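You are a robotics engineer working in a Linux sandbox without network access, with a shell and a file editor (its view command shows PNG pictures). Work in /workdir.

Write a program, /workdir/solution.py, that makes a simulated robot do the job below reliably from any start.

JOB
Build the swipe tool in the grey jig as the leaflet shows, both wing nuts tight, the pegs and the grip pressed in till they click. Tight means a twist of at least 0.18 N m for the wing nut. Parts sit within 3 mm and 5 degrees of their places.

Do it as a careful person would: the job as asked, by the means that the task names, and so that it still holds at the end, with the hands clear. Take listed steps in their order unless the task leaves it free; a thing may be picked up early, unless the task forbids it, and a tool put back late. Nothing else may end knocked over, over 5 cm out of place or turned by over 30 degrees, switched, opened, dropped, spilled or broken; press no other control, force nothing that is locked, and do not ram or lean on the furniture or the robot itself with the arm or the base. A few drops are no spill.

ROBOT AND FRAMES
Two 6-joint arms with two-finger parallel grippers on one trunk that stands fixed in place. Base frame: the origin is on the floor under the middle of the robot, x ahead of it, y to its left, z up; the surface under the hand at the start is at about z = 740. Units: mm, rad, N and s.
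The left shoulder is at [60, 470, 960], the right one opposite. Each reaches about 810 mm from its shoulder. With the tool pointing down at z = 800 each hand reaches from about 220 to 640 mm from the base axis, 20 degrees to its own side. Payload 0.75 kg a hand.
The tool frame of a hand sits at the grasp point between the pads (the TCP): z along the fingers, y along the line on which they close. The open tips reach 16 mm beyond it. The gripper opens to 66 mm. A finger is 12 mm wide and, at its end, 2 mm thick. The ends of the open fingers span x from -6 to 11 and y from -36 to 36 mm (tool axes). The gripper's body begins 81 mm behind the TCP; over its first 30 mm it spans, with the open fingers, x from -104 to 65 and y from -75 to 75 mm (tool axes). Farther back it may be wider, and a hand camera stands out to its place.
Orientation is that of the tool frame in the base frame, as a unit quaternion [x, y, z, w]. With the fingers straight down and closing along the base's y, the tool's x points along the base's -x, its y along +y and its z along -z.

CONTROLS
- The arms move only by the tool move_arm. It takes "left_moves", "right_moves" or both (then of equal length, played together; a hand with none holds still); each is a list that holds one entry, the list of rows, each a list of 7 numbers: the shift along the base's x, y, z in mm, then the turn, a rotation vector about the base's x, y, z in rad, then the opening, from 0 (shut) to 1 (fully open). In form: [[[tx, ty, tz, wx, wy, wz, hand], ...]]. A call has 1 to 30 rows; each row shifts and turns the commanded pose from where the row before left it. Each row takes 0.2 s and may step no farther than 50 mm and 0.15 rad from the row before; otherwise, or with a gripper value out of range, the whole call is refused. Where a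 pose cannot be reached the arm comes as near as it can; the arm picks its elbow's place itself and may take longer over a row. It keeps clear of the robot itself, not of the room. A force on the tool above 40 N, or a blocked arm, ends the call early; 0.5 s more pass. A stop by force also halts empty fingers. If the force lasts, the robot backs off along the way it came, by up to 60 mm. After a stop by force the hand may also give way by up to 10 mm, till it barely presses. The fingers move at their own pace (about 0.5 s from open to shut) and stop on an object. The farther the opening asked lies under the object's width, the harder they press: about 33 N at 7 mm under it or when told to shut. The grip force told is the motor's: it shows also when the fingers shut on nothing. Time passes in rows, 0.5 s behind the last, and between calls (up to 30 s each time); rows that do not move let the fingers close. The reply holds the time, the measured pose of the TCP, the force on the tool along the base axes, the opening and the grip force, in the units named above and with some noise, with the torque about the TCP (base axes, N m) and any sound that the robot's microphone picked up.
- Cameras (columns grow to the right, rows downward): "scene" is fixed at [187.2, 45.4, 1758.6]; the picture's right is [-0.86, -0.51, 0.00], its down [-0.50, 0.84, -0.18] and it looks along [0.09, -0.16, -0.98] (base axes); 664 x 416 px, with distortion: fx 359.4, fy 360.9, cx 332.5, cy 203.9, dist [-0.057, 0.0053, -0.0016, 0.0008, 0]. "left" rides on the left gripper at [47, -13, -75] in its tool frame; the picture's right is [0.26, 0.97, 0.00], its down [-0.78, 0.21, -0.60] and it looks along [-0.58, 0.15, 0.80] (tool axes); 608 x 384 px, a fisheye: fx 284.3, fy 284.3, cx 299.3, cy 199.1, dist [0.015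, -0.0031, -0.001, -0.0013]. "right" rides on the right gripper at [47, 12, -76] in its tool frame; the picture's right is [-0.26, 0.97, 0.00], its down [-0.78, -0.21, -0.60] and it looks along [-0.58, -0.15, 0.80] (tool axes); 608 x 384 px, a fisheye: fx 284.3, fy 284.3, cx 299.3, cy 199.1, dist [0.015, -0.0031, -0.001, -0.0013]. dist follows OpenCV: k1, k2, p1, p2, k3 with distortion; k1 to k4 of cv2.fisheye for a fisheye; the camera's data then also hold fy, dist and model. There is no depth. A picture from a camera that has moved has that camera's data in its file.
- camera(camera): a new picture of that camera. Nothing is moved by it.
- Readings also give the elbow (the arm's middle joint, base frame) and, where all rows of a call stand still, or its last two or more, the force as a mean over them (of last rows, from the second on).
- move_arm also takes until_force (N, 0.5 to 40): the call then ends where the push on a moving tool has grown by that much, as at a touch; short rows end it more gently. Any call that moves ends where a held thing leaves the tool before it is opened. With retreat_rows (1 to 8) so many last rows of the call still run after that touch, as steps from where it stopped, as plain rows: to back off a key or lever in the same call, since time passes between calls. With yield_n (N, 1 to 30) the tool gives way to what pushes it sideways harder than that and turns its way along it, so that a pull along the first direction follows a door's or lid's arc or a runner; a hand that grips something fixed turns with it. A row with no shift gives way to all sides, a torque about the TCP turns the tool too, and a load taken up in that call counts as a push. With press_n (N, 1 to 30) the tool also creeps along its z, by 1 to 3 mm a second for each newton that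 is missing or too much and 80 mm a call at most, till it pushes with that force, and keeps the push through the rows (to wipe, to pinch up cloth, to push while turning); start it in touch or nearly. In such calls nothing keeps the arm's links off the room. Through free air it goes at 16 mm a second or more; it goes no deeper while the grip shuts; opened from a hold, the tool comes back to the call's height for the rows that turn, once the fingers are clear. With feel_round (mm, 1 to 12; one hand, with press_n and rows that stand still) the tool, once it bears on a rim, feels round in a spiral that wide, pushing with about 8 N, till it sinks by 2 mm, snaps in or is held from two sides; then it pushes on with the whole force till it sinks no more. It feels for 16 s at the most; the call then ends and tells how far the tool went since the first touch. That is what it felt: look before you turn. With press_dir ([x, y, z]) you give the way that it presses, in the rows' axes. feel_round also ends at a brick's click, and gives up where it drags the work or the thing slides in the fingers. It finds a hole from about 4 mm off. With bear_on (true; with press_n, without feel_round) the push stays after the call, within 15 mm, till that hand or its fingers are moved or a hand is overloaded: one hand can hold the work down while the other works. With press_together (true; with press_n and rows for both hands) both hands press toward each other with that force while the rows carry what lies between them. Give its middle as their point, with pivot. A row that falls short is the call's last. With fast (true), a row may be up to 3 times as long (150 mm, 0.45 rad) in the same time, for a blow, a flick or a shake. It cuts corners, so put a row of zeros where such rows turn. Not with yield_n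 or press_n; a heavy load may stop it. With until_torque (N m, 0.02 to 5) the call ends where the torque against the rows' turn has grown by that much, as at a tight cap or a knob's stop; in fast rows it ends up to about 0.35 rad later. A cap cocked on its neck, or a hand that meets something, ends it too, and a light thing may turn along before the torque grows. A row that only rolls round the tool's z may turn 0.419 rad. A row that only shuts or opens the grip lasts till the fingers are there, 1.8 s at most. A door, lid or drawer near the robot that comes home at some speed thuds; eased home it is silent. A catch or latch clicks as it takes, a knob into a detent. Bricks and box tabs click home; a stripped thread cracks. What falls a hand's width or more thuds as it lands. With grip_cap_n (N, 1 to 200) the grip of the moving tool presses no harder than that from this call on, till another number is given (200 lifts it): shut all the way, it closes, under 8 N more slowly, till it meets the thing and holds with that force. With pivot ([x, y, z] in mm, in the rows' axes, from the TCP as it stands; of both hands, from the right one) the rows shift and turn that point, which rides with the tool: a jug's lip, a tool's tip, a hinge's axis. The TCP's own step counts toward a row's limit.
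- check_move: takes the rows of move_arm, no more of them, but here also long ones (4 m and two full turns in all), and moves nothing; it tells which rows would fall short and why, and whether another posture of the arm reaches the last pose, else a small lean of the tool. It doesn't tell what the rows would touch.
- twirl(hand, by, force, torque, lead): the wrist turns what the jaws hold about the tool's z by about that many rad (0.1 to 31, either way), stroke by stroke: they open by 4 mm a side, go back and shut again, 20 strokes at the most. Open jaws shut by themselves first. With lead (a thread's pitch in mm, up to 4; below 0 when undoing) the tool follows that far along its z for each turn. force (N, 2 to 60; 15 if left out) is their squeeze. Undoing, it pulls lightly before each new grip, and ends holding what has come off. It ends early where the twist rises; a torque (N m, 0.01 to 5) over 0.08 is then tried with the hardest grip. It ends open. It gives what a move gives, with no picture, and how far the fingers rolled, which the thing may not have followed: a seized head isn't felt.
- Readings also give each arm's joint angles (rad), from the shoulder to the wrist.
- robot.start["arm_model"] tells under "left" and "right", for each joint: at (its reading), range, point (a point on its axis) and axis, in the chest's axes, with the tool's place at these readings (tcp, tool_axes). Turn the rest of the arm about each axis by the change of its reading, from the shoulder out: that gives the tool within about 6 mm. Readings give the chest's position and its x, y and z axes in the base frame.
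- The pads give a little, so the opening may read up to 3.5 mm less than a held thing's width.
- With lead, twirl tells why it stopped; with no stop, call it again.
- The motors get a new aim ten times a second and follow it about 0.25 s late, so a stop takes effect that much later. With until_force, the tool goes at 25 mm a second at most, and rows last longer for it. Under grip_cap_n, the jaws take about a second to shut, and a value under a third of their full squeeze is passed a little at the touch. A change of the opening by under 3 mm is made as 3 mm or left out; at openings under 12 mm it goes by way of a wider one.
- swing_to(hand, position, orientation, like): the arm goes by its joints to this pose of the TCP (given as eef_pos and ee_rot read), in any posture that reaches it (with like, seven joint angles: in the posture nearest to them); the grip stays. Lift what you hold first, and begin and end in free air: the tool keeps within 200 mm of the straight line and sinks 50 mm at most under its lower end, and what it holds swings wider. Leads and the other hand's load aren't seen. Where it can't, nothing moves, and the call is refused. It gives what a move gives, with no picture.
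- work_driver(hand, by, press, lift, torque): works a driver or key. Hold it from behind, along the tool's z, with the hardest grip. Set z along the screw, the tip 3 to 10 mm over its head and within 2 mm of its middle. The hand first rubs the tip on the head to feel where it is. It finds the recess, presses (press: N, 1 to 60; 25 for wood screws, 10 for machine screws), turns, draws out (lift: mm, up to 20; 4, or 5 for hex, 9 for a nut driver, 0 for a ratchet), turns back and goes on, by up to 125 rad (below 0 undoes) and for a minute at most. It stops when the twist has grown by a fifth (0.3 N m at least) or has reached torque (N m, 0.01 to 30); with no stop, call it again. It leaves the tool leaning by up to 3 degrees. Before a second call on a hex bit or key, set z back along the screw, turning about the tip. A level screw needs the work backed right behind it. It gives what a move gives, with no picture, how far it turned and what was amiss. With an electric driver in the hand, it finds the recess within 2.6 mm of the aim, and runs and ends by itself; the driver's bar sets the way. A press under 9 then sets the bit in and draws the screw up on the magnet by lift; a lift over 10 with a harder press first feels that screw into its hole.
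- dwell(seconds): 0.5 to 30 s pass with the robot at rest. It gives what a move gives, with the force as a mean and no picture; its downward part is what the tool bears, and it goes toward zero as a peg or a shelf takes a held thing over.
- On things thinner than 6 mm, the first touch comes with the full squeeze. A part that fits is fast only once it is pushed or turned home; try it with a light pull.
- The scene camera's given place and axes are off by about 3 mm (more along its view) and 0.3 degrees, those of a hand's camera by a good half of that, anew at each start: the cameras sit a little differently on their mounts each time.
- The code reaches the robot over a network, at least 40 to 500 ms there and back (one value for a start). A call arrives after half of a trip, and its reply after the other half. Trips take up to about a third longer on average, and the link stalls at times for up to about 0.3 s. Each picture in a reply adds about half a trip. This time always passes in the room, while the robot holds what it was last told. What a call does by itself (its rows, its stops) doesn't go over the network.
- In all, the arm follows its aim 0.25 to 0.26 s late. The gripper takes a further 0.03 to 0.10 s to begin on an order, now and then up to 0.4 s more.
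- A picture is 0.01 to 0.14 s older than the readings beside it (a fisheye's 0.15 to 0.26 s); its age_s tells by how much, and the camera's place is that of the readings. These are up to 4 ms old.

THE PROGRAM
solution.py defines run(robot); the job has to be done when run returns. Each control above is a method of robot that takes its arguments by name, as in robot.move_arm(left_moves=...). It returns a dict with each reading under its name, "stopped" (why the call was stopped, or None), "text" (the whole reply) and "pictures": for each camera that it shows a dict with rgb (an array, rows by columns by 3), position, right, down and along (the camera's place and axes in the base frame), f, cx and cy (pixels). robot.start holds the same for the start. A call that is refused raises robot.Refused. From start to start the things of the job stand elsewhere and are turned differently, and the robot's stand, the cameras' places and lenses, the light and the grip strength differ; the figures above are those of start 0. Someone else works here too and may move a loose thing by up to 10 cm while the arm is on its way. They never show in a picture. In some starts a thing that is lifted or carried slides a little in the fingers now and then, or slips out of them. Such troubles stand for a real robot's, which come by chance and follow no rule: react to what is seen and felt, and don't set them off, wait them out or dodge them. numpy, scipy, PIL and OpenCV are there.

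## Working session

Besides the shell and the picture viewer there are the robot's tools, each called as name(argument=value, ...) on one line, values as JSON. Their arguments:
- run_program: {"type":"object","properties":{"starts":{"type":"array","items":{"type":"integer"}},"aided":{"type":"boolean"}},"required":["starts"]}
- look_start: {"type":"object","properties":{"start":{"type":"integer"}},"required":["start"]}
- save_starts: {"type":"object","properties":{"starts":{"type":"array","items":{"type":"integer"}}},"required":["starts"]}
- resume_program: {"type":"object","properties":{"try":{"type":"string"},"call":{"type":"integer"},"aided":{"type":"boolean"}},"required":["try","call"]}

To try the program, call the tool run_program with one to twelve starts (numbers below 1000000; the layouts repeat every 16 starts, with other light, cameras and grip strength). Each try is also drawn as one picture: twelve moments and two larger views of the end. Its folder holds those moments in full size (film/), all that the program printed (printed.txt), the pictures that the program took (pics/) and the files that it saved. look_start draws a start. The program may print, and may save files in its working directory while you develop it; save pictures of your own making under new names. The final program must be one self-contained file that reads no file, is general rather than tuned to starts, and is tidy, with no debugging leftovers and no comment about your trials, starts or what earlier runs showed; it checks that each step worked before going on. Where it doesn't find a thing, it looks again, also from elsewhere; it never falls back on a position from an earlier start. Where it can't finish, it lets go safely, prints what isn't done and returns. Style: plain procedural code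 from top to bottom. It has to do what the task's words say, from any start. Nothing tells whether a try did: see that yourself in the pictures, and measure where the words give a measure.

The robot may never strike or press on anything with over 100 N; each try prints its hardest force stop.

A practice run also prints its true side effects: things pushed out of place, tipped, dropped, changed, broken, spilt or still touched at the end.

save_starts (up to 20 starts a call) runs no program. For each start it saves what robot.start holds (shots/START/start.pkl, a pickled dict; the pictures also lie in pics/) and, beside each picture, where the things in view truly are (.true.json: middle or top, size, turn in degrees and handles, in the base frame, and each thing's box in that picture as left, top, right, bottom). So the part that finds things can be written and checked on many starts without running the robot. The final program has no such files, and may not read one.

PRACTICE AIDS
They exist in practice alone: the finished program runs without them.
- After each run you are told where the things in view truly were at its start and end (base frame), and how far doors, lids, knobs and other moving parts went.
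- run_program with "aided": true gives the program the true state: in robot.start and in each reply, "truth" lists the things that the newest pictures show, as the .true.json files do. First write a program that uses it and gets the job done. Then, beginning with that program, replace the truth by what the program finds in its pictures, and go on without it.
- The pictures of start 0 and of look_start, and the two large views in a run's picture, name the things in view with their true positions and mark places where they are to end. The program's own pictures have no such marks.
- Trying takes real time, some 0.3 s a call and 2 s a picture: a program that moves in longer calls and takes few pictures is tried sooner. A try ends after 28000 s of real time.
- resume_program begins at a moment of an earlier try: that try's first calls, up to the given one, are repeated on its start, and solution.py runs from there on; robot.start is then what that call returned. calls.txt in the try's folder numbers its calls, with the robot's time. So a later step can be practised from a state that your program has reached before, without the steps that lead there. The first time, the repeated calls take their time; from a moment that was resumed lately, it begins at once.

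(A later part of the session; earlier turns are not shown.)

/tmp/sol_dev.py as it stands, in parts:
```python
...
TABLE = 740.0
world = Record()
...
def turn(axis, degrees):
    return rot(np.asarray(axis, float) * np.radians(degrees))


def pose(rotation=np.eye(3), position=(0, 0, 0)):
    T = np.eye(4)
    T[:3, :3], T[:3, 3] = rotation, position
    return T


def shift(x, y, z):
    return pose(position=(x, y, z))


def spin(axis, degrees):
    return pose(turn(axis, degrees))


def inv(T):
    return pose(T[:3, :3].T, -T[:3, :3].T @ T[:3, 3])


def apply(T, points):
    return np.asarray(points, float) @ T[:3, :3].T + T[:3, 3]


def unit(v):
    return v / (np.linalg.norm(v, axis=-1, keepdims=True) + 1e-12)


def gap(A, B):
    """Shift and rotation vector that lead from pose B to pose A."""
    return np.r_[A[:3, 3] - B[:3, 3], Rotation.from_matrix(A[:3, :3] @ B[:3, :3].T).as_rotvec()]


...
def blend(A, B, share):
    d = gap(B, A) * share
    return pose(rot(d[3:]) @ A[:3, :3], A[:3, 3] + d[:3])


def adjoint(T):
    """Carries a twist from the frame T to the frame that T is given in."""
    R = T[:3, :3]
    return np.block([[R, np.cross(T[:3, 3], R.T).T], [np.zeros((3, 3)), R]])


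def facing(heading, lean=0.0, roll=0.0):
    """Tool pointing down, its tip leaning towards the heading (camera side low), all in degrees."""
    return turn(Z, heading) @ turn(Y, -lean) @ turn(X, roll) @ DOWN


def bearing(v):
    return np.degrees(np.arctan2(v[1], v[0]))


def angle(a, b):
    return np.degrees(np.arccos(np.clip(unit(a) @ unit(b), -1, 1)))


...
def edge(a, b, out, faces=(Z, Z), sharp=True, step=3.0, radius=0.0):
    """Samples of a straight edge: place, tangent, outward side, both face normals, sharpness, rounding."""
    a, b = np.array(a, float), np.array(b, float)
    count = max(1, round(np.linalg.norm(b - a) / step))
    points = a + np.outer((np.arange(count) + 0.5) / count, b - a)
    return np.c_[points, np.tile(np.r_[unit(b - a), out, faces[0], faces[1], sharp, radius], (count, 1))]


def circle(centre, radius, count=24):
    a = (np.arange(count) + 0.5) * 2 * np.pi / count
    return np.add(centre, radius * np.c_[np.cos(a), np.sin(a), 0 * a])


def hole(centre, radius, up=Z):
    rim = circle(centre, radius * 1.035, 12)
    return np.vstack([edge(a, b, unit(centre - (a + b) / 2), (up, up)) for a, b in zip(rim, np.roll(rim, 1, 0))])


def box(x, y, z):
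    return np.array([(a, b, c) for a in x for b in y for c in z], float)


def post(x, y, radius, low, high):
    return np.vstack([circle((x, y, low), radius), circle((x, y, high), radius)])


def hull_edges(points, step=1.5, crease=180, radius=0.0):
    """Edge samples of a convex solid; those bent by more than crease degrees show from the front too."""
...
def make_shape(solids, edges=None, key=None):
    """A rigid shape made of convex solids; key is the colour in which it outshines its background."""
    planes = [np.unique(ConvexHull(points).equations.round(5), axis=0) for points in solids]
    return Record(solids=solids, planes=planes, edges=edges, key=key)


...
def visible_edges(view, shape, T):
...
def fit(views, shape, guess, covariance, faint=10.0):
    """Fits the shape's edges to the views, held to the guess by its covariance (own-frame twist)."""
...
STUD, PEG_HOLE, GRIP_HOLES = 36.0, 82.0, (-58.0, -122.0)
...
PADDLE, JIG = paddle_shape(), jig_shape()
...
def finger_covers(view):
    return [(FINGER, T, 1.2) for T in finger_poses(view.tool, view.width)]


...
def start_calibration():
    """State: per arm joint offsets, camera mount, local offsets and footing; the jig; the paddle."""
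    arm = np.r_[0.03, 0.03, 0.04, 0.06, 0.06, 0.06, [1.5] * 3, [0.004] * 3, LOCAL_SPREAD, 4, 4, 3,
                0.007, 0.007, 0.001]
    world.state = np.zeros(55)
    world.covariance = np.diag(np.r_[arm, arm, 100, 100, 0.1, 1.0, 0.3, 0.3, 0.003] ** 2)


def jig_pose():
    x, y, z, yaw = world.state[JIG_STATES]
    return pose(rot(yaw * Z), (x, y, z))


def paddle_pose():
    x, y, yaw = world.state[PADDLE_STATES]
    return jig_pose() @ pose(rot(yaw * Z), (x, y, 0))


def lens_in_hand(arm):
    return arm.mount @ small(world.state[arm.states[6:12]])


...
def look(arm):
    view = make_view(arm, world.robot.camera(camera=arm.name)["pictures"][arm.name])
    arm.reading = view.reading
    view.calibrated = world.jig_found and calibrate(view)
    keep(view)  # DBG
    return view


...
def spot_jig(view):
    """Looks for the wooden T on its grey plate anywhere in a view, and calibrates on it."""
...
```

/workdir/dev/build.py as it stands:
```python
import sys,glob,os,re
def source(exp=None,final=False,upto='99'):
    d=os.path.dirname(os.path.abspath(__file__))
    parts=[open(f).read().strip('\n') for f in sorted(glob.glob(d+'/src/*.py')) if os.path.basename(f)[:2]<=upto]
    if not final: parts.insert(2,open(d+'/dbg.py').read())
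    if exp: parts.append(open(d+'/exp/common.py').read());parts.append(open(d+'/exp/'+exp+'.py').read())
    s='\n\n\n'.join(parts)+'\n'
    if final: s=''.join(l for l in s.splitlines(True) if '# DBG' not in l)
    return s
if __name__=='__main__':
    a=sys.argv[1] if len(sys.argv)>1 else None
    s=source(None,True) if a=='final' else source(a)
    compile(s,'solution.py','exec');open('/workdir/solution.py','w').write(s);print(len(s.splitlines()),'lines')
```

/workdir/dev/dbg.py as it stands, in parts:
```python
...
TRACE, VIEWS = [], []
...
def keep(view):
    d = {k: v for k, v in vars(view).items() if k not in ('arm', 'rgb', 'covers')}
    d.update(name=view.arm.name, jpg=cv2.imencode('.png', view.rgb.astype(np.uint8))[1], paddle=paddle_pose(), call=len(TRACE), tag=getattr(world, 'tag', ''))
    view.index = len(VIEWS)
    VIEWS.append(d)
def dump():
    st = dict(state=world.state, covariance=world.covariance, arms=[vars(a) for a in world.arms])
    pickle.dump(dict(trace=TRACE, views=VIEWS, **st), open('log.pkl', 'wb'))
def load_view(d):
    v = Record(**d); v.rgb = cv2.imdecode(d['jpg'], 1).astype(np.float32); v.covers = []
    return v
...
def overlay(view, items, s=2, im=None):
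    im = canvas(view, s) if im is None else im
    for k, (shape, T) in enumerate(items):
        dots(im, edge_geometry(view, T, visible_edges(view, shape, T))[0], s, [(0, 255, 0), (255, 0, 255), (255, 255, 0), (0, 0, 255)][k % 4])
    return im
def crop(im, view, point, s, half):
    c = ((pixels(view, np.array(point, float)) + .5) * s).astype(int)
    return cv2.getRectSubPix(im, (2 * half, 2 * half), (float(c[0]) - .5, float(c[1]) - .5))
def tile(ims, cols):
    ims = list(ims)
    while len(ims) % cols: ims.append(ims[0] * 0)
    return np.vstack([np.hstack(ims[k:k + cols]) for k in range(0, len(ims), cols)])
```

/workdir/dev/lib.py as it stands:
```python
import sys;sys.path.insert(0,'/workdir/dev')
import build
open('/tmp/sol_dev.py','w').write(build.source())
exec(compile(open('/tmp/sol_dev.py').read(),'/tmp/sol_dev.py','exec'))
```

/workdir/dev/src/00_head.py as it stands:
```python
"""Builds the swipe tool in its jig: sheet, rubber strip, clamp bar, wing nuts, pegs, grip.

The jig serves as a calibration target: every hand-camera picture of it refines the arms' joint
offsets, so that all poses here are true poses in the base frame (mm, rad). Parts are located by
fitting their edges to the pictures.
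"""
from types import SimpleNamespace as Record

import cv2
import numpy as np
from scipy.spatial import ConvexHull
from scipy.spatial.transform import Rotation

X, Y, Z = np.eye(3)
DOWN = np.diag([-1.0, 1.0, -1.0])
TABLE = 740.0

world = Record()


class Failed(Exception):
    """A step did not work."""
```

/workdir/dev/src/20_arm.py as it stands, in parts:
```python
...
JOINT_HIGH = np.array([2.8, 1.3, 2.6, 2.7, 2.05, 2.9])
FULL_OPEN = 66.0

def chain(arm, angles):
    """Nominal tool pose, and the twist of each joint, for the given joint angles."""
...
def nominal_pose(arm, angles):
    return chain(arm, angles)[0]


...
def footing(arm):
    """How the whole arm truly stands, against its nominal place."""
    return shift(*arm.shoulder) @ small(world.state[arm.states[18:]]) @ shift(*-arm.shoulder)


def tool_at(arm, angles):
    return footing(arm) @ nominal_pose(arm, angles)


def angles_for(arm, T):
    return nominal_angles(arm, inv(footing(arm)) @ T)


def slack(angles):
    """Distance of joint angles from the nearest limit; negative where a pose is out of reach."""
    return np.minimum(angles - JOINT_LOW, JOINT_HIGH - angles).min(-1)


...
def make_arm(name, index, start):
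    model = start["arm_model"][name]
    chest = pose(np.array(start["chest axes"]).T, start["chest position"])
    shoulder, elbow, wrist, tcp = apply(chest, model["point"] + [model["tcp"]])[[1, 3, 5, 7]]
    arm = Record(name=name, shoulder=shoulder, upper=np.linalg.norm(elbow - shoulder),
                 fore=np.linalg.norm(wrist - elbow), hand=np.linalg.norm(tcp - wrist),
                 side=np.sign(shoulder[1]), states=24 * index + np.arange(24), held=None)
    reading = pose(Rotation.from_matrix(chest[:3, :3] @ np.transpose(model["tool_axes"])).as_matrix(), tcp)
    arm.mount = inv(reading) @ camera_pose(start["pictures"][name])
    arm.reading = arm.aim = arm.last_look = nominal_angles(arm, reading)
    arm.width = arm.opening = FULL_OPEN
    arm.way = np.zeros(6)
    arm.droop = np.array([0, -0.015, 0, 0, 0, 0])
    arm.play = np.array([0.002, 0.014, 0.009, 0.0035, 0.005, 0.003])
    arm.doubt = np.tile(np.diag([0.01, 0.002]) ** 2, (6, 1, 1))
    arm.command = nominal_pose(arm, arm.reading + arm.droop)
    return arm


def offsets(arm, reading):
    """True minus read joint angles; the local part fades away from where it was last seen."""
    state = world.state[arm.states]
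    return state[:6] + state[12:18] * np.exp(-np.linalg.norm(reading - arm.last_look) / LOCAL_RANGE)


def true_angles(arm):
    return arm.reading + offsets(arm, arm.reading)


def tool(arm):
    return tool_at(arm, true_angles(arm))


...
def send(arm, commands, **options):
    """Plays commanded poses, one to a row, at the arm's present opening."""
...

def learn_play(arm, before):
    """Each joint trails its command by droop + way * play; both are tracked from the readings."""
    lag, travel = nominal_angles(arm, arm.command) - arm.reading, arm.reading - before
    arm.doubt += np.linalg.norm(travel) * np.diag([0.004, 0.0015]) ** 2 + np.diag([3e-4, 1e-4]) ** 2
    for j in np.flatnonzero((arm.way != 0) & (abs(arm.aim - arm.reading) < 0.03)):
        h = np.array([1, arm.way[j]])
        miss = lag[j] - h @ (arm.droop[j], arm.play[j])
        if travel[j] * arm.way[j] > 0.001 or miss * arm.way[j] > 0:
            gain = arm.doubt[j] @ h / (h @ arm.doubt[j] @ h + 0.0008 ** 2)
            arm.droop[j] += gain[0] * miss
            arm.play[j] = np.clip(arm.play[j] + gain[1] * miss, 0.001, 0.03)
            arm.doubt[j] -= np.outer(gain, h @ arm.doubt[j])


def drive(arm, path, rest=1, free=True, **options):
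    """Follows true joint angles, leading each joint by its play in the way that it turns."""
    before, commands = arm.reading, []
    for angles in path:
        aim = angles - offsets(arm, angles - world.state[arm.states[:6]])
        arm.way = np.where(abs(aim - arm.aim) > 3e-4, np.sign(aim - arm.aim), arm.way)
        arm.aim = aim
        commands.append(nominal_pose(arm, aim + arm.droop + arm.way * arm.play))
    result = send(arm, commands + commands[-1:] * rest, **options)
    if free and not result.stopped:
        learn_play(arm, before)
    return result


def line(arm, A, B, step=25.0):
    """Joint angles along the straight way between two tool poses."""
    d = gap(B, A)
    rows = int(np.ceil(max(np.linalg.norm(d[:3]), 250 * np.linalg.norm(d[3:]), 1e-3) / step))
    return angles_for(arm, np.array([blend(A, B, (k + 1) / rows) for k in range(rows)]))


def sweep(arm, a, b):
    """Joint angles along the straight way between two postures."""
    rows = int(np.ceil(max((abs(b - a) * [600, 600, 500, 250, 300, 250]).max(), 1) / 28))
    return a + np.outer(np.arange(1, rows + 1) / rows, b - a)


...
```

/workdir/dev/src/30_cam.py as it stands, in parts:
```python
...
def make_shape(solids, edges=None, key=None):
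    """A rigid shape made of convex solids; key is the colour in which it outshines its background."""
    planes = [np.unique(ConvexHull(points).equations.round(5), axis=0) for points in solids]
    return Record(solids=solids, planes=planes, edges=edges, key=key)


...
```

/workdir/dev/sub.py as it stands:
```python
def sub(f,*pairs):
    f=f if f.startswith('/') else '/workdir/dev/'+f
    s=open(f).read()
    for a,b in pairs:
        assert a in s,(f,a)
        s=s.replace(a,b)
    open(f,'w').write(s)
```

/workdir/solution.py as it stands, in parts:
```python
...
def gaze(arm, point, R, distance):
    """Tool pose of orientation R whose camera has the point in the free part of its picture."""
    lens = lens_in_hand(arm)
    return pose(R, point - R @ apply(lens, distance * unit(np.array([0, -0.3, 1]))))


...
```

View /tmp/m.png

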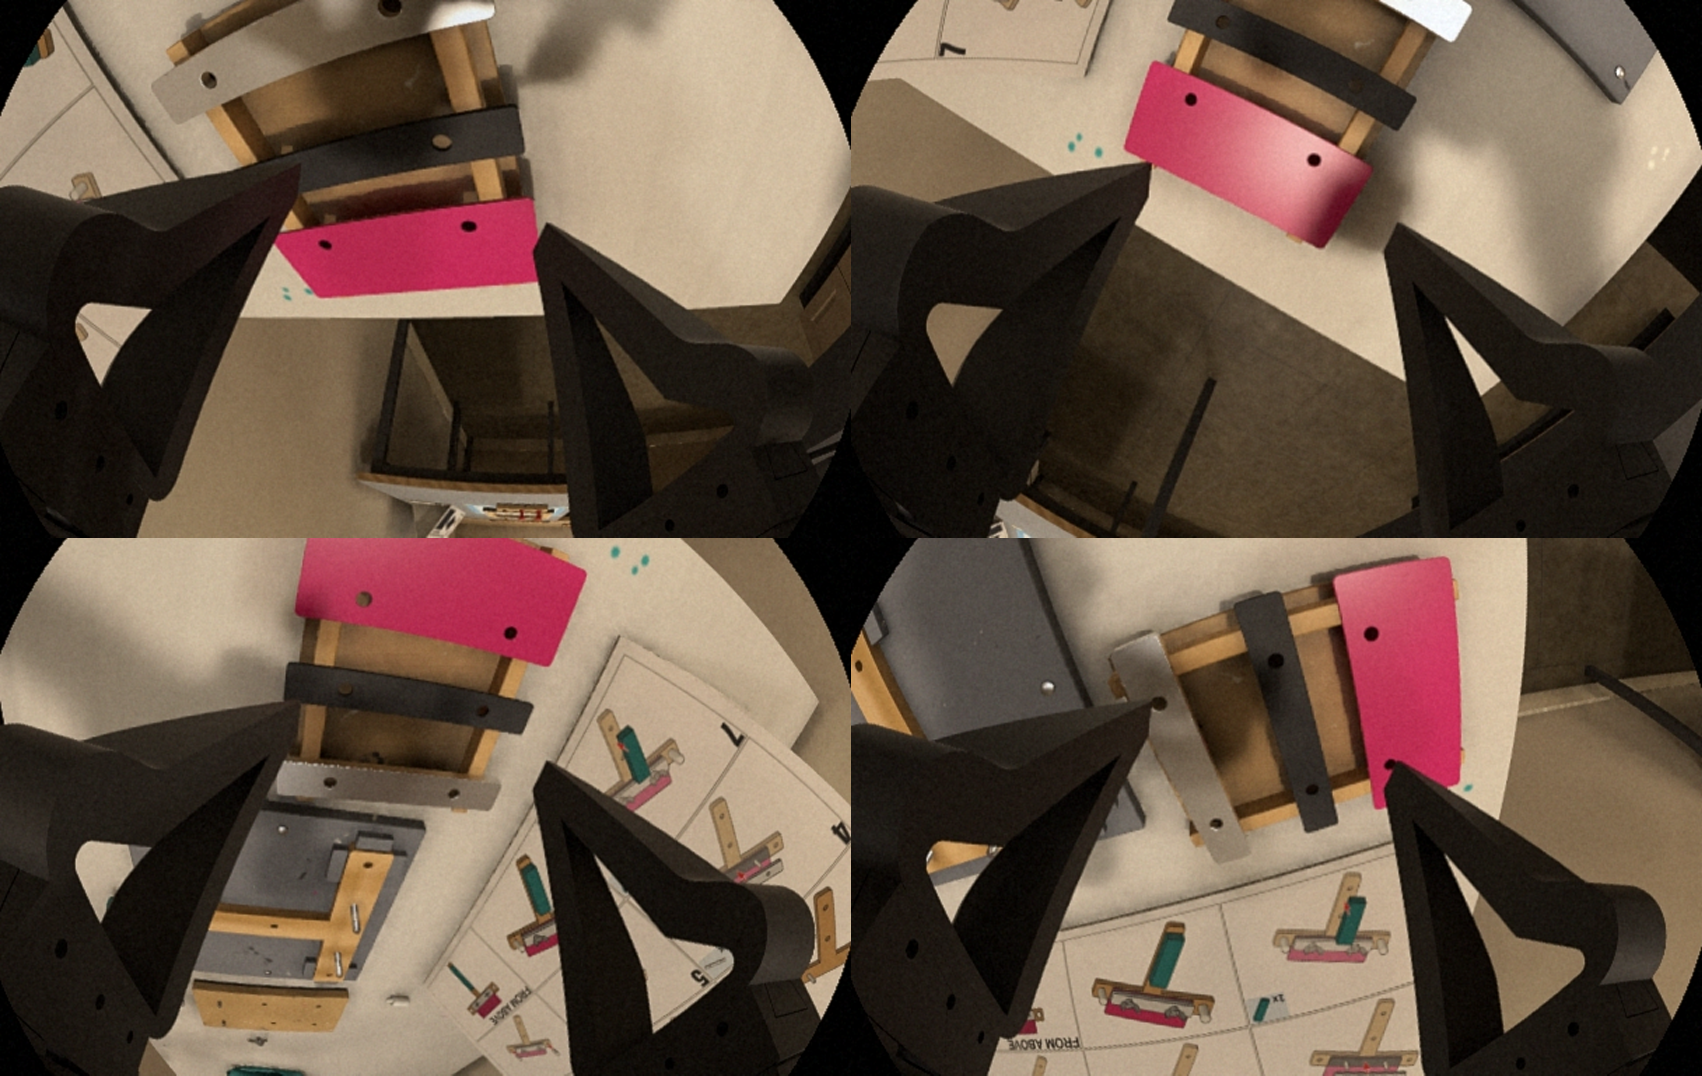

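```bash
cd /workdir/dev; cat > src/36_parts.py <<'E'
def outline(x, y, low, high, corner, radius=0.0):
    """Silhouette edges of a slab, without its rounded corners."""
    (x0, x1), (y0, y1), edges = x, y, []
    for a, b, out in (((x0, y0 + corner), (x0, y1 - corner), -X), ((x1, y0 + corner), (x1, y1 - corner), X),
                      ((x0 + corner, y0), (x1 - corner, y0), -Y), ((x0 + corner, y1), (x1 - corner, y1), Y)):
        edges += [edge((*a, z), (*b, z), unit(out + up), (out, up), False, radius=radius) for z, up in ((low, -Z), (high, Z))]
    return edges


def strip_shape(x, thickness, key):
    """Origin: on the underside, midway between the holes; the length runs along y."""
    edges = outline(x, (-65, 65), 0, thickness, 5) + [hole((0, STUD * s, thickness), 3.45) for s in (-1, 1)]
    return make_shape([box(x, (-65, 65), (0, thickness - 0.2))], np.vstack(edges), key)


def nut_shape():
    """Origin: middle of the underside; the wings stand along y."""
    boss = np.vstack([circle((0, 0, 0), 7), circle((0, 0, 9), 6.25)])
    profile = ((5.5, 3), (13, 6.5), (16, 13), (15, 18), (10.3, 18), (5.5, 8))
    solids = [boss] + [np.array([(x, y * s, z) for y, z in profile for x in (-1.4, 1.4)]) for s in (-1, 1)]
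    return make_shape(solids, np.vstack([hull_edges(points, crease=70) for points in solids]))


def peg_shape():
    """Origin: where the pin leaves the body; the pin points down."""
    solids = [post(0, 0, 7, 0, 24), post(0, 0, 3, -8, 0)]
    return make_shape(solids, np.vstack([hull_edges(points, crease=70) for points in solids]))


def grip_shape():
    """Origin: middle of the underside; the length runs along x."""
    edges = outline((-45.5, 45.5), (-10.5, 10.5), 2.5, 12.5, 2, radius=2.5)
    solids = [box((-45.5, 45.5), (-10.5, 10.5), (2.5, 12.3)), post(-32, 0, 3, -7, 0), post(32, 0, 3, -7, 0)]
    return make_shape(solids, np.vstack(edges), (-1.5, 0.75, 0.75))


SHEET = strip_shape((-12, 44), 2, (1, -1.2, 0.2))
RUBBER = strip_shape((-10, 10), 3, (-0.5, -0.3, -0.2))
BAR = strip_shape((-11, 11), 6, None)
NUT, PEG, GRIP = nut_shape(), peg_shape(), grip_shape()
E
cat >> dbg.py <<'E'
SHAPES = lambda: {'swipe sheet': SHEET, 'rubber strip': RUBBER, 'clamp bar': BAR, 'wing nut': NUT, 'guide peg': PEG, 'teal grip': GRIP}
def truth_map(things, J):
    c = [t for t in things if t['name'] == 'swipe paddle'][0]['centre']
    return J @ shift(-(round((c[0] + 67.5 - 445.5) / 50) * 50 + 445.5), -(round((c[1] - 25) / 50) * 50 + 25), -760)
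def truth_pose(t, M):
    T, n, tilt = M @ pose(turn(Z, t['yaw']), t['centre']), t['name'], t.get('tilt', 0)
    if n == 'swipe sheet': return T @ spin(Z, 90) @ shift(-16, 0, -1)
    if n == 'rubber strip': return T @ spin(Z, 90) @ shift(0, 0, -1.5)
    if n == 'clamp bar': return T @ spin(Z, 90) @ shift(0, 0, -3)
    if n == 'wing nut': return T @ spin(X, tilt) @ spin(Z, 90) @ shift(0, 0, -9)
    if n == 'guide peg': return T @ spin(Y, tilt) @ shift(0, 0, -8)
    if n == 'teal grip': return T @ spin(Z, 90) @ shift(0, 0, -4)
    return T
E
cat > t1.py <<'E'
exec(open('/workdir/dev/lib.py').read())
ims=[]
for s in (3,15):
    vs,tr,J=pickle.load(open(f'views_004_start{s}.pkl','rb'))
    vs=[load_view(v) for v in vs]
    for v in vs: v.width=66; v.covers=finger_covers(v)
    M=truth_map(tr,J)
    for t in tr:
        if t['name'] not in SHAPES(): continue
        sh=SHAPES()[t['name']]; T=truth_pose(t,M)
        use=[v for v in vs if np.linalg.norm(v.pose[:3,3]-T[:3,3])<190 and len(visible_edges(v,sh,T))>30]
        if not use: continue
        f=fit(use,sh,T,np.diag([1.5]*3+[.04]*3)**2)
        print(s,t['name'],len(use),f.count,round(f.share,2),gap(inv(T)@f.pose,np.eye(4))*[1,1,1,57,57,57])
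        for v in use[:6]:
            g=fit([v],sh,f.pose,np.diag([1.]*3+[.02]*3)**2)
            print('      ',g.count,round(g.share,2),gap(inv(f.pose)@g.pose,np.eye(4))*[1,1,1,57,57,57])
        if s==3:
          for v in use[:3]:
            k=7 if sh in (NUT,PEG) else 2
            ims.append(crop(overlay(v,[(sh,f.pose)],k),v,apply(f.pose,(0,0,6)),k,150 if k==7 else 150))
cv2.imwrite('/tmp/m.png',tile(ims,6))
E
rm -f /tmp/m.png; python3 t1.py
```

```text
3 swipe sheet 6 612 0.88 [ 0.02 -0.99 -0.86 -0.47 -0.61  0.21]
       103 0.85 [ 0.9   0.37  0.44 -0.03  1.83 -0.49]
       92 0.95 [ 0.16 -0.11 -0.15 -0.25  0.01 -0.07]
       122 0.97 [-0.19 -0.09 -0.26 -0.29 -0.29  0.55]
       95 0.96 [-0.02  0.23  0.11 -0.38  0.1   0.11]
       122 0.95 [-0.03 -0.11  0.01 -0.15 -0.99  0.47]
       113 0.9 [ 0.02  0.06  0.1  -0.13  0.04 -0.14]
3 rubber strip 5 294 0.63 [-0.06 -0.39 -0.51 -0.05  0.16  0.2 ]
       65 0.86 [ 0.19  0.25 -0.19  0.02  0.19 -0.04]
       40 0.36 [ 0.08  0.05 -0.13  0.03  0.09  0.09]
       64 0.68 [ 0.06 -0.17  0.01 -0.01 -0.08  0.02]
       73 0.66 [-0.2   0.04  0.5   0.3   0.18 -0.  ]
       53 0.72 [ 0.12 -0.01  0.31 -0.05  0.   -0.1 ]
3 clamp bar 2 148 0.95 [ 0.26 -0.32 -1.66 -0.19  0.24  0.18]
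       82 0.99 [ 0.21 -0.37 -0.61 -0.4  -0.22 -0.07]
       67 0.93 [-0.14  0.07  0.14  0.04 -0.21  0.  ]
3 wing nut 9 534 0.66 [-1.24  0.15 -2.    0.17  0.2   2.29]
       78 0.74 [-0.46 -0.22 -0.08 -0.05 -0.08  0.09]
       73 0.65 [-0.08  0.03 -0.13 -0.27 -0.03  0.12]
       68 0.64 [-0.3  -0.03 -0.17  0.42 -0.14 -0.67]
       72 0.69 [-0.13  0.43  0.13 -0.41 -0.41 -0.  ]
       28 0.82 [-0.   -0.07  0.37 -0.1   0.04 -0.01]
       77 0.72 [-0.37  0.07 -0.29 -0.11  0.09  0.6 ]
3 wing nut 5 308 0.64 [-0.29  0.06 -0.77 -0.63 -1.32  1.63]
       57 0.53 [-0.24  0.1  -0.4  -0.25 -0.13  0.52]
       74 0.71 [-0.09 -0.14  0.   -0.1  -0.38  0.06]
       76 0.7 [ 0.07  0.12 -0.41  0.39 -0.18  0.13]
       66 0.63 [ 0.6   0.23 -0.35 -0.17 -0.04 -0.01]
       54 0.87 [ 0.    0.01  0.52  0.35 -0.1   0.07]
3 guide peg 6 278 0.51 [ 2.06 -0.1   0.69 -0.87 -1.72 -0.35]
       46 0.42 [ 0.15 -0.04  0.23 -0.03 -0.16 -0.  ]
       49 0.63 [ 0.02 -0.11 -0.   -0.12 -0.28  0.01]
       25 0.28 [ 0.29  0.2  -0.62  0.08  0.03 -0.  ]
       69 0.7 [ 0.29  0.02  0.04 -0.22  0.11 -0.05]
       50 0.58 [-0.22  0.06 -0.7   0.4   0.23 -0.04]
       45 0.51 [ 0.23  0.33 -0.74  0.34 -0.14 -0.03]
3 teal grip 5 251 0.8 [-0.31  0.61 -2.19 -1.65 -0.52  0.17]
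       22 0.65 [ 0.   -0.06  0.03  0.02  0.06  0.11]
       43 0.61 [-0.5   0.07  0.06 -0.02 -0.37 -0.13]
       53 0.76 [-0.34  0.21 -0.22 -0.18  0.09  0.08]
       70 1.0 [ 0.2  -0.07 -0.16  0.37  0.19 -0.07]
       62 0.89 [-0.02  0.09 -0.1   0.27 -0.13  0.13]Traceback (most recent call last):
  File "/workdir/dev/t1.py", line 20, in <module>
    k=7 if sh in (NUT,PEG) else 2
           ^^^^^^^^^^^^^^^
ValueError: operands could not be broadcast together with shapes (48,3) (8,3) 
```

View /tmp/m.png

```text
The path /tmp/m.png does not exist. Please provide a valid path.
```

```bash
cd /workdir/dev; python3 - <<'E'
from sub import sub
sub('src/00_head.py',("from types import SimpleNamespace as Record\n\n",""),("world = Record()\n\n\nclass Failed(Exception):\n    \"\"\"A step did not work.\"\"\"","\nclass Record:\n    def __init__(self, **fields):\n        vars(self).update(fields)\n\n\nclass Failed(Exception):\n    \"\"\"A step did not work.\"\"\"\n\n\nworld = Record()"))
E
rm -f /tmp/m.png; python3 t1.py | grep -v '^   '
```

```text
3 swipe sheet 6 612 0.88 [ 0.02 -0.99 -0.86 -0.47 -0.61  0.21]
3 rubber strip 5 294 0.63 [-0.06 -0.39 -0.51 -0.05  0.16  0.2 ]
3 clamp bar 2 148 0.95 [ 0.26 -0.32 -1.66 -0.19  0.24  0.18]
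3 wing nut 9 534 0.66 [-1.24  0.15 -2.    0.17  0.2   2.29]
3 wing nut 5 308 0.64 [-0.29  0.06 -0.77 -0.63 -1.32  1.63]
3 guide peg 6 278 0.51 [ 2.06 -0.1   0.69 -0.87 -1.72 -0.35]
3 teal grip 5 251 0.8 [-0.31  0.61 -2.19 -1.65 -0.52  0.17]
15 swipe sheet 6 522 0.87 [ 1.06 -0.31 -0.17 -0.16  0.83 -0.  ]
15 rubber strip 7 471 0.67 [ 0.72 -0.51 -0.53  0.03 -0.01  0.03]
15 clamp bar 7 430 0.84 [ 0.71 -0.53 -0.79  0.01 -0.97 -0.09]
15 wing nut 6 361 0.56 [-1.25  0.14 -0.37  0.78 -2.   -0.57]
15 guide peg 5 192 0.54 [ 1.94  0.32 -0.77  0.26  0.77 -0.08]
15 guide peg 2 137 0.62 [2.25 0.62 0.6  0.07 0.02 0.46]
15 teal grip 4 158 0.56 [ 0.29 -0.2  -1.33  4.99  4.35  0.47]
```

View /tmp/m.png

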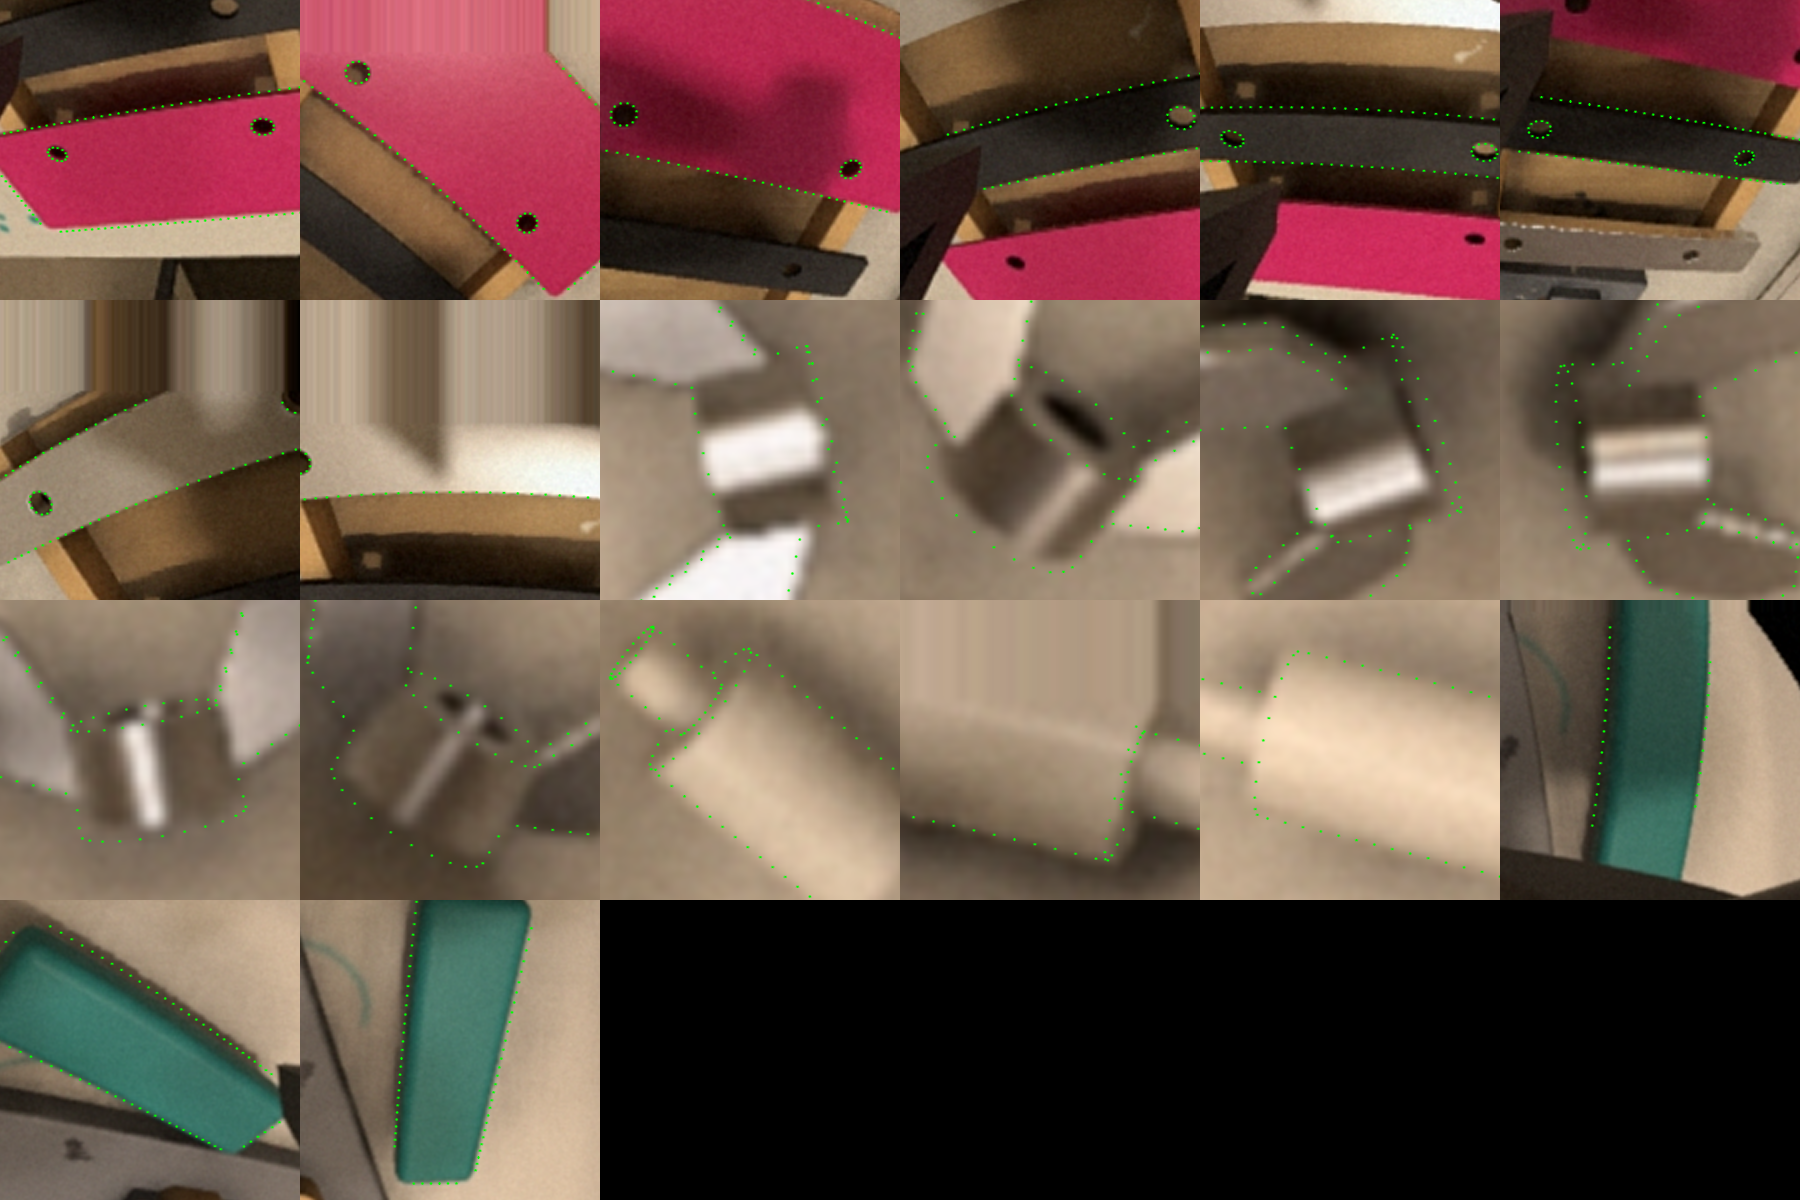

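```bash
cd /workdir/dev; python3 - <<'E'
import re
s=open('src/20_arm.py').read()
i=s.index('def learn_play')
s=s[:i]+'''def learn_play(arm, before):
    """Each joint trails its command by droop + way * play; both are tracked from the readings."""
    lag, travel = arm.aim + arm.droop + arm.way * arm.play - arm.reading, arm.reading - before
    arm.doubt += np.linalg.norm(travel) * np.diag([0.004, 0.0015]) ** 2 + np.diag([3e-4, 1e-4]) ** 2
    for j in np.flatnonzero((arm.way != 0) & (abs(arm.aim - arm.reading) < 0.03)):
        h = np.array([1, arm.way[j]])
        miss = lag[j] - h @ (arm.droop[j], arm.play[j])
        if travel[j] * arm.way[j] > 0.001 or miss * arm.way[j] > 0:
            gain = arm.doubt[j] @ h / (h @ arm.doubt[j] @ h + JOINT_NOISE[j] ** 2)
            arm.droop[j] += gain[0] * miss
            arm.play[j] = np.clip(arm.play[j] + gain[1] * miss, 0.001, 0.03)
            arm.doubt[j] -= np.outer(gain, h @ arm.doubt[j])


def drive(arm, path, free=True, **options):
    """Follows true joint angles, leading each joint by its play; ends with all joints relaxed."""
    before, commands = arm.reading, []
    arm.aim, arm.way = arm.reading, np.zeros(6)
    for angles in path:
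        step = angles - offsets(arm, angles - world.state[arm.states[:6]]) - arm.aim
        step[abs(step) < 3e-4] = 0
        arm.aim, arm.way = arm.aim + step, np.where(step == 0, arm.way, np.sign(step))
        commands.append(nominal_pose(arm, arm.aim + arm.droop + arm.way * arm.play))
    result = send(arm, commands + commands[-1:] * 2 + [nominal_pose(arm, arm.aim + arm.droop)], **options)
    if free and not result.stopped:
        learn_play(arm, before)
    return result


def line(arm, A, B, step=25.0):
    """Joint angles along the straight way between two tool poses."""
    d = gap(B, A)
    rows = int(np.ceil(max(np.linalg.norm(d[:3]), 250 * np.linalg.norm(d[3:]), 1e-3) / step))
    return angles_for(arm, np.array([blend(A, B, (k + 1) / rows) for k in range(rows)]))


def sweep(a, b):
    """Joint angles along the straight way between two postures."""
    rows = int(np.ceil(max((abs(b - a) * [600, 600, 500, 250, 300, 250]).max(), 1) / 28))
    return a + np.outer(np.arange(1, rows + 1) / rows, b - a)


def jacobian(arm, point):
    """Shift of a point and turn of the tool per joint angle."""
    twists = adjoint(footing(arm)) @ chain(arm, true_angles(arm))[1]
    return np.vstack([twists[:3] + np.cross(twists[3:].T, point).T, twists[3:]])


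def settle(arm, T, tolerance=0.5, point=PAD, lever=25.0, tries=6):
    """Corrects the tool's pose with as few joints as will do; returns the error left at the point."""
    weights = np.r_[1, 1, 1, lever, lever, lever]
    for attempt in range(tries + 1):
        here = apply(tool(arm), point)
        error = weights * np.r_[apply(T, point) - here, gap(T, tool(arm))[3:]]
        if np.linalg.norm(error) < tolerance or attempt == tries:
            return np.linalg.norm(error)
        J, choices = weights[:, None] * jacobian(arm, here), []
        for subset in range(1, 64):
            used = (subset >> np.arange(6)) & 1
            step = np.linalg.solve((J * used).T @ (J * used) + 50 * np.eye(6), (J * used).T @ error)
            choices.append((np.sum((error - J @ step) ** 2) + used @ JOINT_COST ** 2, subset, step))
        drive(arm, [true_angles(arm) + min(choices)[2]])


def move(arm, T, step=25.0, **options):
    """Moves the tool straight to T."""
    path = line(arm, tool(arm), T, step)
    if slack(path).min() < -0.1:
        raise Failed(f"the {arm.name} arm cannot reach that far")
    return drive(arm, path, **options)


def set_fingers(arm, opening, force=200, rows=3):
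    arm.opening = opening
    send(arm, [arm.command] * rows, grip_cap_n=force)
    return arm.width
'''
s=s.replace("FULL_OPEN = 66.0","""JOINT_NOISE = np.array([0.8, 1.2, 2, 2, 2, 2]) * 1e-3
JOINT_COST = np.array([0.2, 0.2, 0.2, 0.3, 0.3, 0.1])
JOINT_STIFFNESS = np.array([290, 290, 260, 140, 140, 140]) * 1e3
FULL_OPEN = 66.0
FINGERTIP, PAD = np.array([3.5, 0, 14.5]), np.array([3.5, 0, 11.5])""")
s=s.replace("arm.droop = np.array([0, -0.015, 0, 0, 0, 0])","arm.droop = np.array([0, -0.018, 0, 0, 0, 0])")
open('src/20_arm.py','w').write(s)
from sub import sub
sub('src/30_cam.py',("    return Record(solids=solids, planes=planes, edges=edges, key=key)","    boxes = [((points.max(0) + points.min(0)) / 2, np.ptp(points, axis=0) / 2) for points in solids]\n    return Record(solids=solids, planes=planes, boxes=boxes, edges=edges, key=key)"))
E
cat > src/37_hand.py <<'E'
FINGER_SECTIONS = np.array([(-58, -28, 30, 6, 29), (-43, -28, 30, 5, 29), (-35, -22, 22, 4.5, 26),
                            (-20, -16, 18, 3.3, 20.5), (0, -7, 13, 1.8, 10), (14.6, -1.5, 8.5, 0.6, 2)])


def finger_section(z, across=2):
    """Points round one finger at the depth z; y counts outwards from the opening."""
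    x0, x1, y0, y1 = [np.interp(z, FINGER_SECTIONS[:, 0], column) for column in FINGER_SECTIONS.T[1:]]
    return box(np.linspace(x0, x1, across), (y0, y1), (z,))


FINGER = make_shape([np.vstack([finger_section(z) for z in depths]) for depths in ((14.6, 0, -20, -35), (-35, -43, -58))])
FINGER_POINTS = np.vstack([finger_section(z, 3) for z in (14.6, 11, 7, 3, -2, -8, -14, -20, -28, -36, -45, -58)])
BODY_POINTS = np.vstack([box((-22, 22), np.linspace(-75, 75, 7), (-75, -110)), box((40, 63), (-26, 0, 26), (-72, -105)),
                         box((-104, -80, -55), (-27, 27), (-100, -140)), circle((0, 0, -150), 45, 8),
                         circle((0, 0, -200), 50, 8), circle((0, 0, -245), 40, 8)])


def finger_poses(T, width):
    return [T @ np.diag([1.0, s, 1, 1]) @ shift(0, width / 2, 0) for s in (1, -1)]


def finger_covers(view):
    return [(FINGER, T, 1.2) for T in finger_poses(view.tool, view.width)]


def covers(view):
    """Everything known that can hide something in a view."""
    parts = [(part.shape, where(part), 1) for part in world.parts if part.pose is not None]
    return finger_covers(view) + [(PADDLE, paddle_pose(), 1)] + parts
E
cat > src/50_move.py <<'E'
# ---------------------------------------------------------------- getting about without collisions

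TABLE_TOP = make_shape([box((-2000, 2000), (-2000, 2000), (TABLE - 500, TABLE))])


def where(part):
    return tool(part.holder) @ part.in_hand if part.holder else part.pose


def obstacles(ignore=()):
    things = [(TABLE_TOP, np.eye(4))] + world.furniture
    if world.jig_found:
        things += [(JIG, jig_pose()), (PADDLE, paddle_pose())]
    return things + [(part.shape, part.pose) for part in world.parts
                     if part.pose is not None and not part.holder and part not in ignore]


def distance(points, things):
    """Distance of each point from the nearest box of the things, up to 40 mm."""
    flat = points.reshape(-1, 3).astype(np.float32)
    result = np.full(len(flat), 40.0)
    for shape, T in things:
        for centre, half in shape.boxes:
            near = np.flatnonzero(((flat - apply(T, centre)) ** 2).sum(1) < (np.linalg.norm(half) + 40) ** 2)
            beyond = abs(apply(inv(T), flat[near]) - centre) - half
            result[near] = np.minimum(result[near], np.linalg.norm(beyond.clip(0), axis=1) + beyond.max(1).clip(None, 0))
    return result.reshape(points.shape[:-1])


def clearance(tools, opening, things, load=np.zeros((0, 3))):
    """Room to spare round the hand, and the points of its load, at each of the tool poses."""
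    hand = np.vstack([apply(T, FINGER_POINTS) for T in finger_poses(np.eye(4), opening)] + [BODY_POINTS])
    points = np.vstack([hand, load])
    need = np.r_[0.05 * (FINGERTIP[2] - hand[:, 2]), np.zeros(len(load))]
    return (distance(points @ tools[:, :3, :3].swapaxes(1, 2) + tools[:, None, :3, 3], things) - need).min(1)


def ease(arm, tools, opening, things):
    """How comfortably the arm takes each tool pose; below zero it cannot."""
    result = 60 * slack(angles_for(arm, tools))
    reached = result > 0
    if reached.any():
        result[reached] = np.minimum(result[reached], clearance(tools[reached], opening, things))
    return result


def load_points(arm):
    return apply(arm.held.in_hand, arm.held.shape.edges[::4, :3]) if arm.held else np.zeros((0, 3))


def travel(arm, T):
    """Swings the arm to the tool pose T, raised and drawn in on the way as far as is needed."""
    start, goal, things, best = true_angles(arm), angles_for(arm, T), obstacles(), (-np.inf, None)
    for lift, pull in ((0, 0), (0.06, 0), (0.14, 0), (0.14, 0.3), (0.28, 0), (0.28, 0.4), (0.4, 0.8), (0.1, 0.8)):
        detour = np.array([0, -lift - 0.6 * pull, pull, 0, 0, 0])
        stops = [start, start + detour, goal + detour, goal] if lift else [start, goal]
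        path = np.vstack([sweep(a, b) for a, b in zip(stops, stops[1:])])
        room = clearance(np.array([tool_at(arm, a) for a in [start, *path]]), arm.width, things, load_points(arm))
        spare = room.min() - min(14, room[0] - 0.5, room[-1] - 0.5)
        if len(room) > 8:
            spare = min(spare, room[3:-3].min() - 14)
        if spare > best[0]:
            best = spare, path
        if spare >= 0:
            break
    result = drive(arm, best[1])
    if result.stopped:
        raise Failed(f"the {arm.name} arm was stopped on its way")


def raised(T, height):
    return shift(0, 0, height) @ T


def gaze(arm, point, R, distance):
    """Tool pose of orientation R whose camera has the point in the free part of its picture."""
    lens = lens_in_hand(arm)
    return pose(R, point - R @ apply(lens, distance * unit(np.array([0, -0.3, 1]))))


def park(arm):
    travel(arm, pose(facing(0), (330, arm.side * 450, 980)))


def outward(arm, point):
    return bearing(point - arm.shoulder)
E
cat > exp/common.py <<'E'
class Counted:
    def __init__(self, robot, calls=0): self.r, self.calls, self.Refused, self.start = robot, calls, robot.Refused, robot.start
    def __getattr__(self, name):
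        def call(**k):
            self.calls += 1
            reply = getattr(self.r, name)(**k)
            for t in reply.get('truth', []): pass
            if 'truth' in reply: self.truth = reply['truth']
            return reply
        return call
def checkpoint(name):
    robot = world.robot; d = {k: v for k, v in vars(world).items() if k not in ('robot', 'reply', 'views')}
    class P(pickle.Pickler):
        def persistent_id(self, o):
            if o is Record: return 'Record'
            if isinstance(o, Record) and hasattr(o, 'solids'):
                for k, v in globals().items():
                    if v is o and k.isupper(): return k
    with open(f'cp_{name}.pkl', 'wb') as f: P(f).dump(d)
    print(f'== checkpoint {name} call {robot.calls} t={world.reply["time_s"]}')
def restore(blob):
    import io
    class U(pickle.Unpickler):
        def persistent_load(self, k): return globals()[k]
    vars(world).update(U(io.BytesIO(blob)).load())
def begin(robot):
    world.robot, world.jig_found, world.parts, world.furniture = Counted(robot), False, [], []
    if RESUME:
        restore(zlib.decompress(base64.b64decode(RESUME[0]))); world.robot.calls = RESUME[1]; world.reply = robot.start
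        return world.arms
    start_calibration()
    world.arms = [make_arm(n, i, robot.start) for i, n in enumerate(('left', 'right'))]
    return world.arms
def truth(name=None):
    things = world.robot.camera(camera='scene')['truth']
    return [t for t in things if name is None or t['name'] == name]
def tell(*names):
    things = truth(); M = inv(truth_map(world.things, np.eye(4)))
    for t in things:
        if any(n in t['name'] for n in names): print('   truth', t['name'], apply(inv(M), t['centre']), t.get('yaw'), t.get('tilt'), {k: v for k, v in t.items() if k not in ('name', 'centre', 'size', 'yaw', 'tilt', 'box')})
def calibrate_arm(arm):
    centre = np.array([430., 0, 760])
    for k, (yaw, lean, roll, d) in enumerate([(0, 15, 0, 290), (25, 15, 0, 230), (-40, 25, 0, 200), (-90, 10, 20, 180), (-150, -30, 0, 180), (150, -25, -10, 170), (80, 10, -25, 170), (10, 45, 0, 160), (0, 0, 0, 150), (-20, 25, 25, 150)]):
        if world.jig_found: centre = apply(jig_pose(), (-45, 0, 0))
        T = gaze(arm, centre, facing(outward(arm, centre) + yaw, lean, roll), d)
        while slack(angles_for(arm, T)) < 0:
            T[:2, 3] += 10 * unit(arm.shoulder - T[:3, 3])[:2]
            if T[0, 3] < 200: break
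        else:
            travel(arm, T)
            if k < 2:
                f, world.jig_found = world.jig_found, False
                v = look(arm); world.jig_found = f; spot_jig(v); VIEWS.pop(); keep(v)
            else: v = look(arm)
            print(arm.name, k, [np.round(np.hstack(l), 2).tolist() for l in v.log], gap(T, tool(arm))[:3])
LEAFLET_ = make_shape([box((0, 6), (-215, 215), (0, 330))])
REST_ = make_shape([box((-60, 60), (-84, 84), (0, 8)), box((43, 53), (-84, 84), (0, 20)), box((-53, -43), (-84, 84), (0, 20))])
BLOCK_ = make_shape([box((-90, 90), (-62, 62), (0, 14))])
def aided_world():
    world.things = things = truth(); M = truth_map(things, jig_pose())
    for t in things:
        flat = M @ pose(turn(Z, t.get('yaw', 0) + 90), (*t['centre'][:2], 740))
        if t['name'] in SHAPES(): world.parts.append(Record(name=t['name'], shape=SHAPES()[t['name']], pose=truth_pose(t, M), holder=None))
        if t['name'] == 'leaflet': world.furniture.append((LEAFLET_, flat @ shift(-96, 0, 0) @ spin(Y, 36)))
        if t['name'] == 'strip rest': world.furniture.append((REST_, flat))
        if t['name'] == 'parts block': world.furniture.append((BLOCK_, flat))
def guarded(f):
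    import traceback
    def run(robot):
        try: f(robot)
        except Exception: print(traceback.format_exc())
        finally: dump()
    return run
E
python3 - <<'E'
from sub import sub
sub('build.py',("if exp: parts.append(open(d+'/exp/common.py').read());","if exp: parts.append(resume());parts.append(open(d+'/exp/common.py').read());"),
("def source(","""def resume():
    if len(sys.argv)<4: return 'RESUME = None'
    import zlib,base64
    folder=glob.glob('/workdir/runs/'+sys.argv[2]+'*')[0]
    call=int(re.findall(r'== checkpoint %s call (\\d+)'%sys.argv[3],open(folder+'/printed.txt').read())[-1])
    print('resume',os.path.basename(folder),'call',call)
    return 'RESUME = %r, %d'%(base64.b64encode(zlib.compress(open(folder+'/cp_%s.pkl'%sys.argv[3],'rb').read())).decode(),call)
def source("""))
sub('dbg.py',("st = dict(state=world.state, covariance=world.covariance, arms=[vars(a) for a in world.arms])","st = dict(state=world.state, covariance=world.covariance, arms=[{k: v for k, v in vars(a).items() if k != 'held'} for a in world.arms], things=getattr(world, 'things', None))"))
E
cat > exp/e8.py <<'E'
@guarded
def run(robot):
    left, right = begin(robot)
    park(left); calibrate_arm(right); park(right); calibrate_arm(left); park(left)
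    aided_world()
    checkpoint('cal')
    rng = np.random.default_rng(0)
    for arm in (right, left):
        for k in range(8):
            p = apply(paddle_pose(), (rng.uniform(-40, 0), rng.uniform(-40, 40), 60))
            T = pose(facing(outward(arm, p) + rng.uniform(-30, 30), rng.uniform(20, 45)), p)
            if slack(angles_for(arm, T)) < 0: continue
            travel(arm, raised(T, 20)); move(arm, T)
            errs = []
            for n in range(7):
                errs.append(settle(arm, T, 0.3, tries=0 if n == 0 else 1))
            d = gap(T, tool(arm))
            print(arm.name, 'bend', round(arm.reading[2], 2), np.array(errs), d[:3], d[3:] * 1e3)
            out = []
            for n in range(3):
                T0 = tool(arm); move(arm, raised(T0, -3)); out.append(gap(tool(arm), T0)[:3]); T0 = tool(arm); move(arm, raised(T0, 3)); out.append(gap(tool(arm), T0)[:3])
            print('     line', *out); out = []
            for n in range(3):
                for s in (1, -1):
                    T0 = tool(arm); J = jacobian(arm, T0[:3, 3]); dq = np.eye(6)[1] * .005 * s; drive(arm, [true_angles(arm) + dq]); out.append(gap(tool(arm), T0)[:3] - (J @ dq)[:3])
            print('     j2  ', *out)
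        print(arm.droop * 1e3, arm.play * 1e3)
        park(arm)
E
python3 build.py e8
```

```text
991 lines
```

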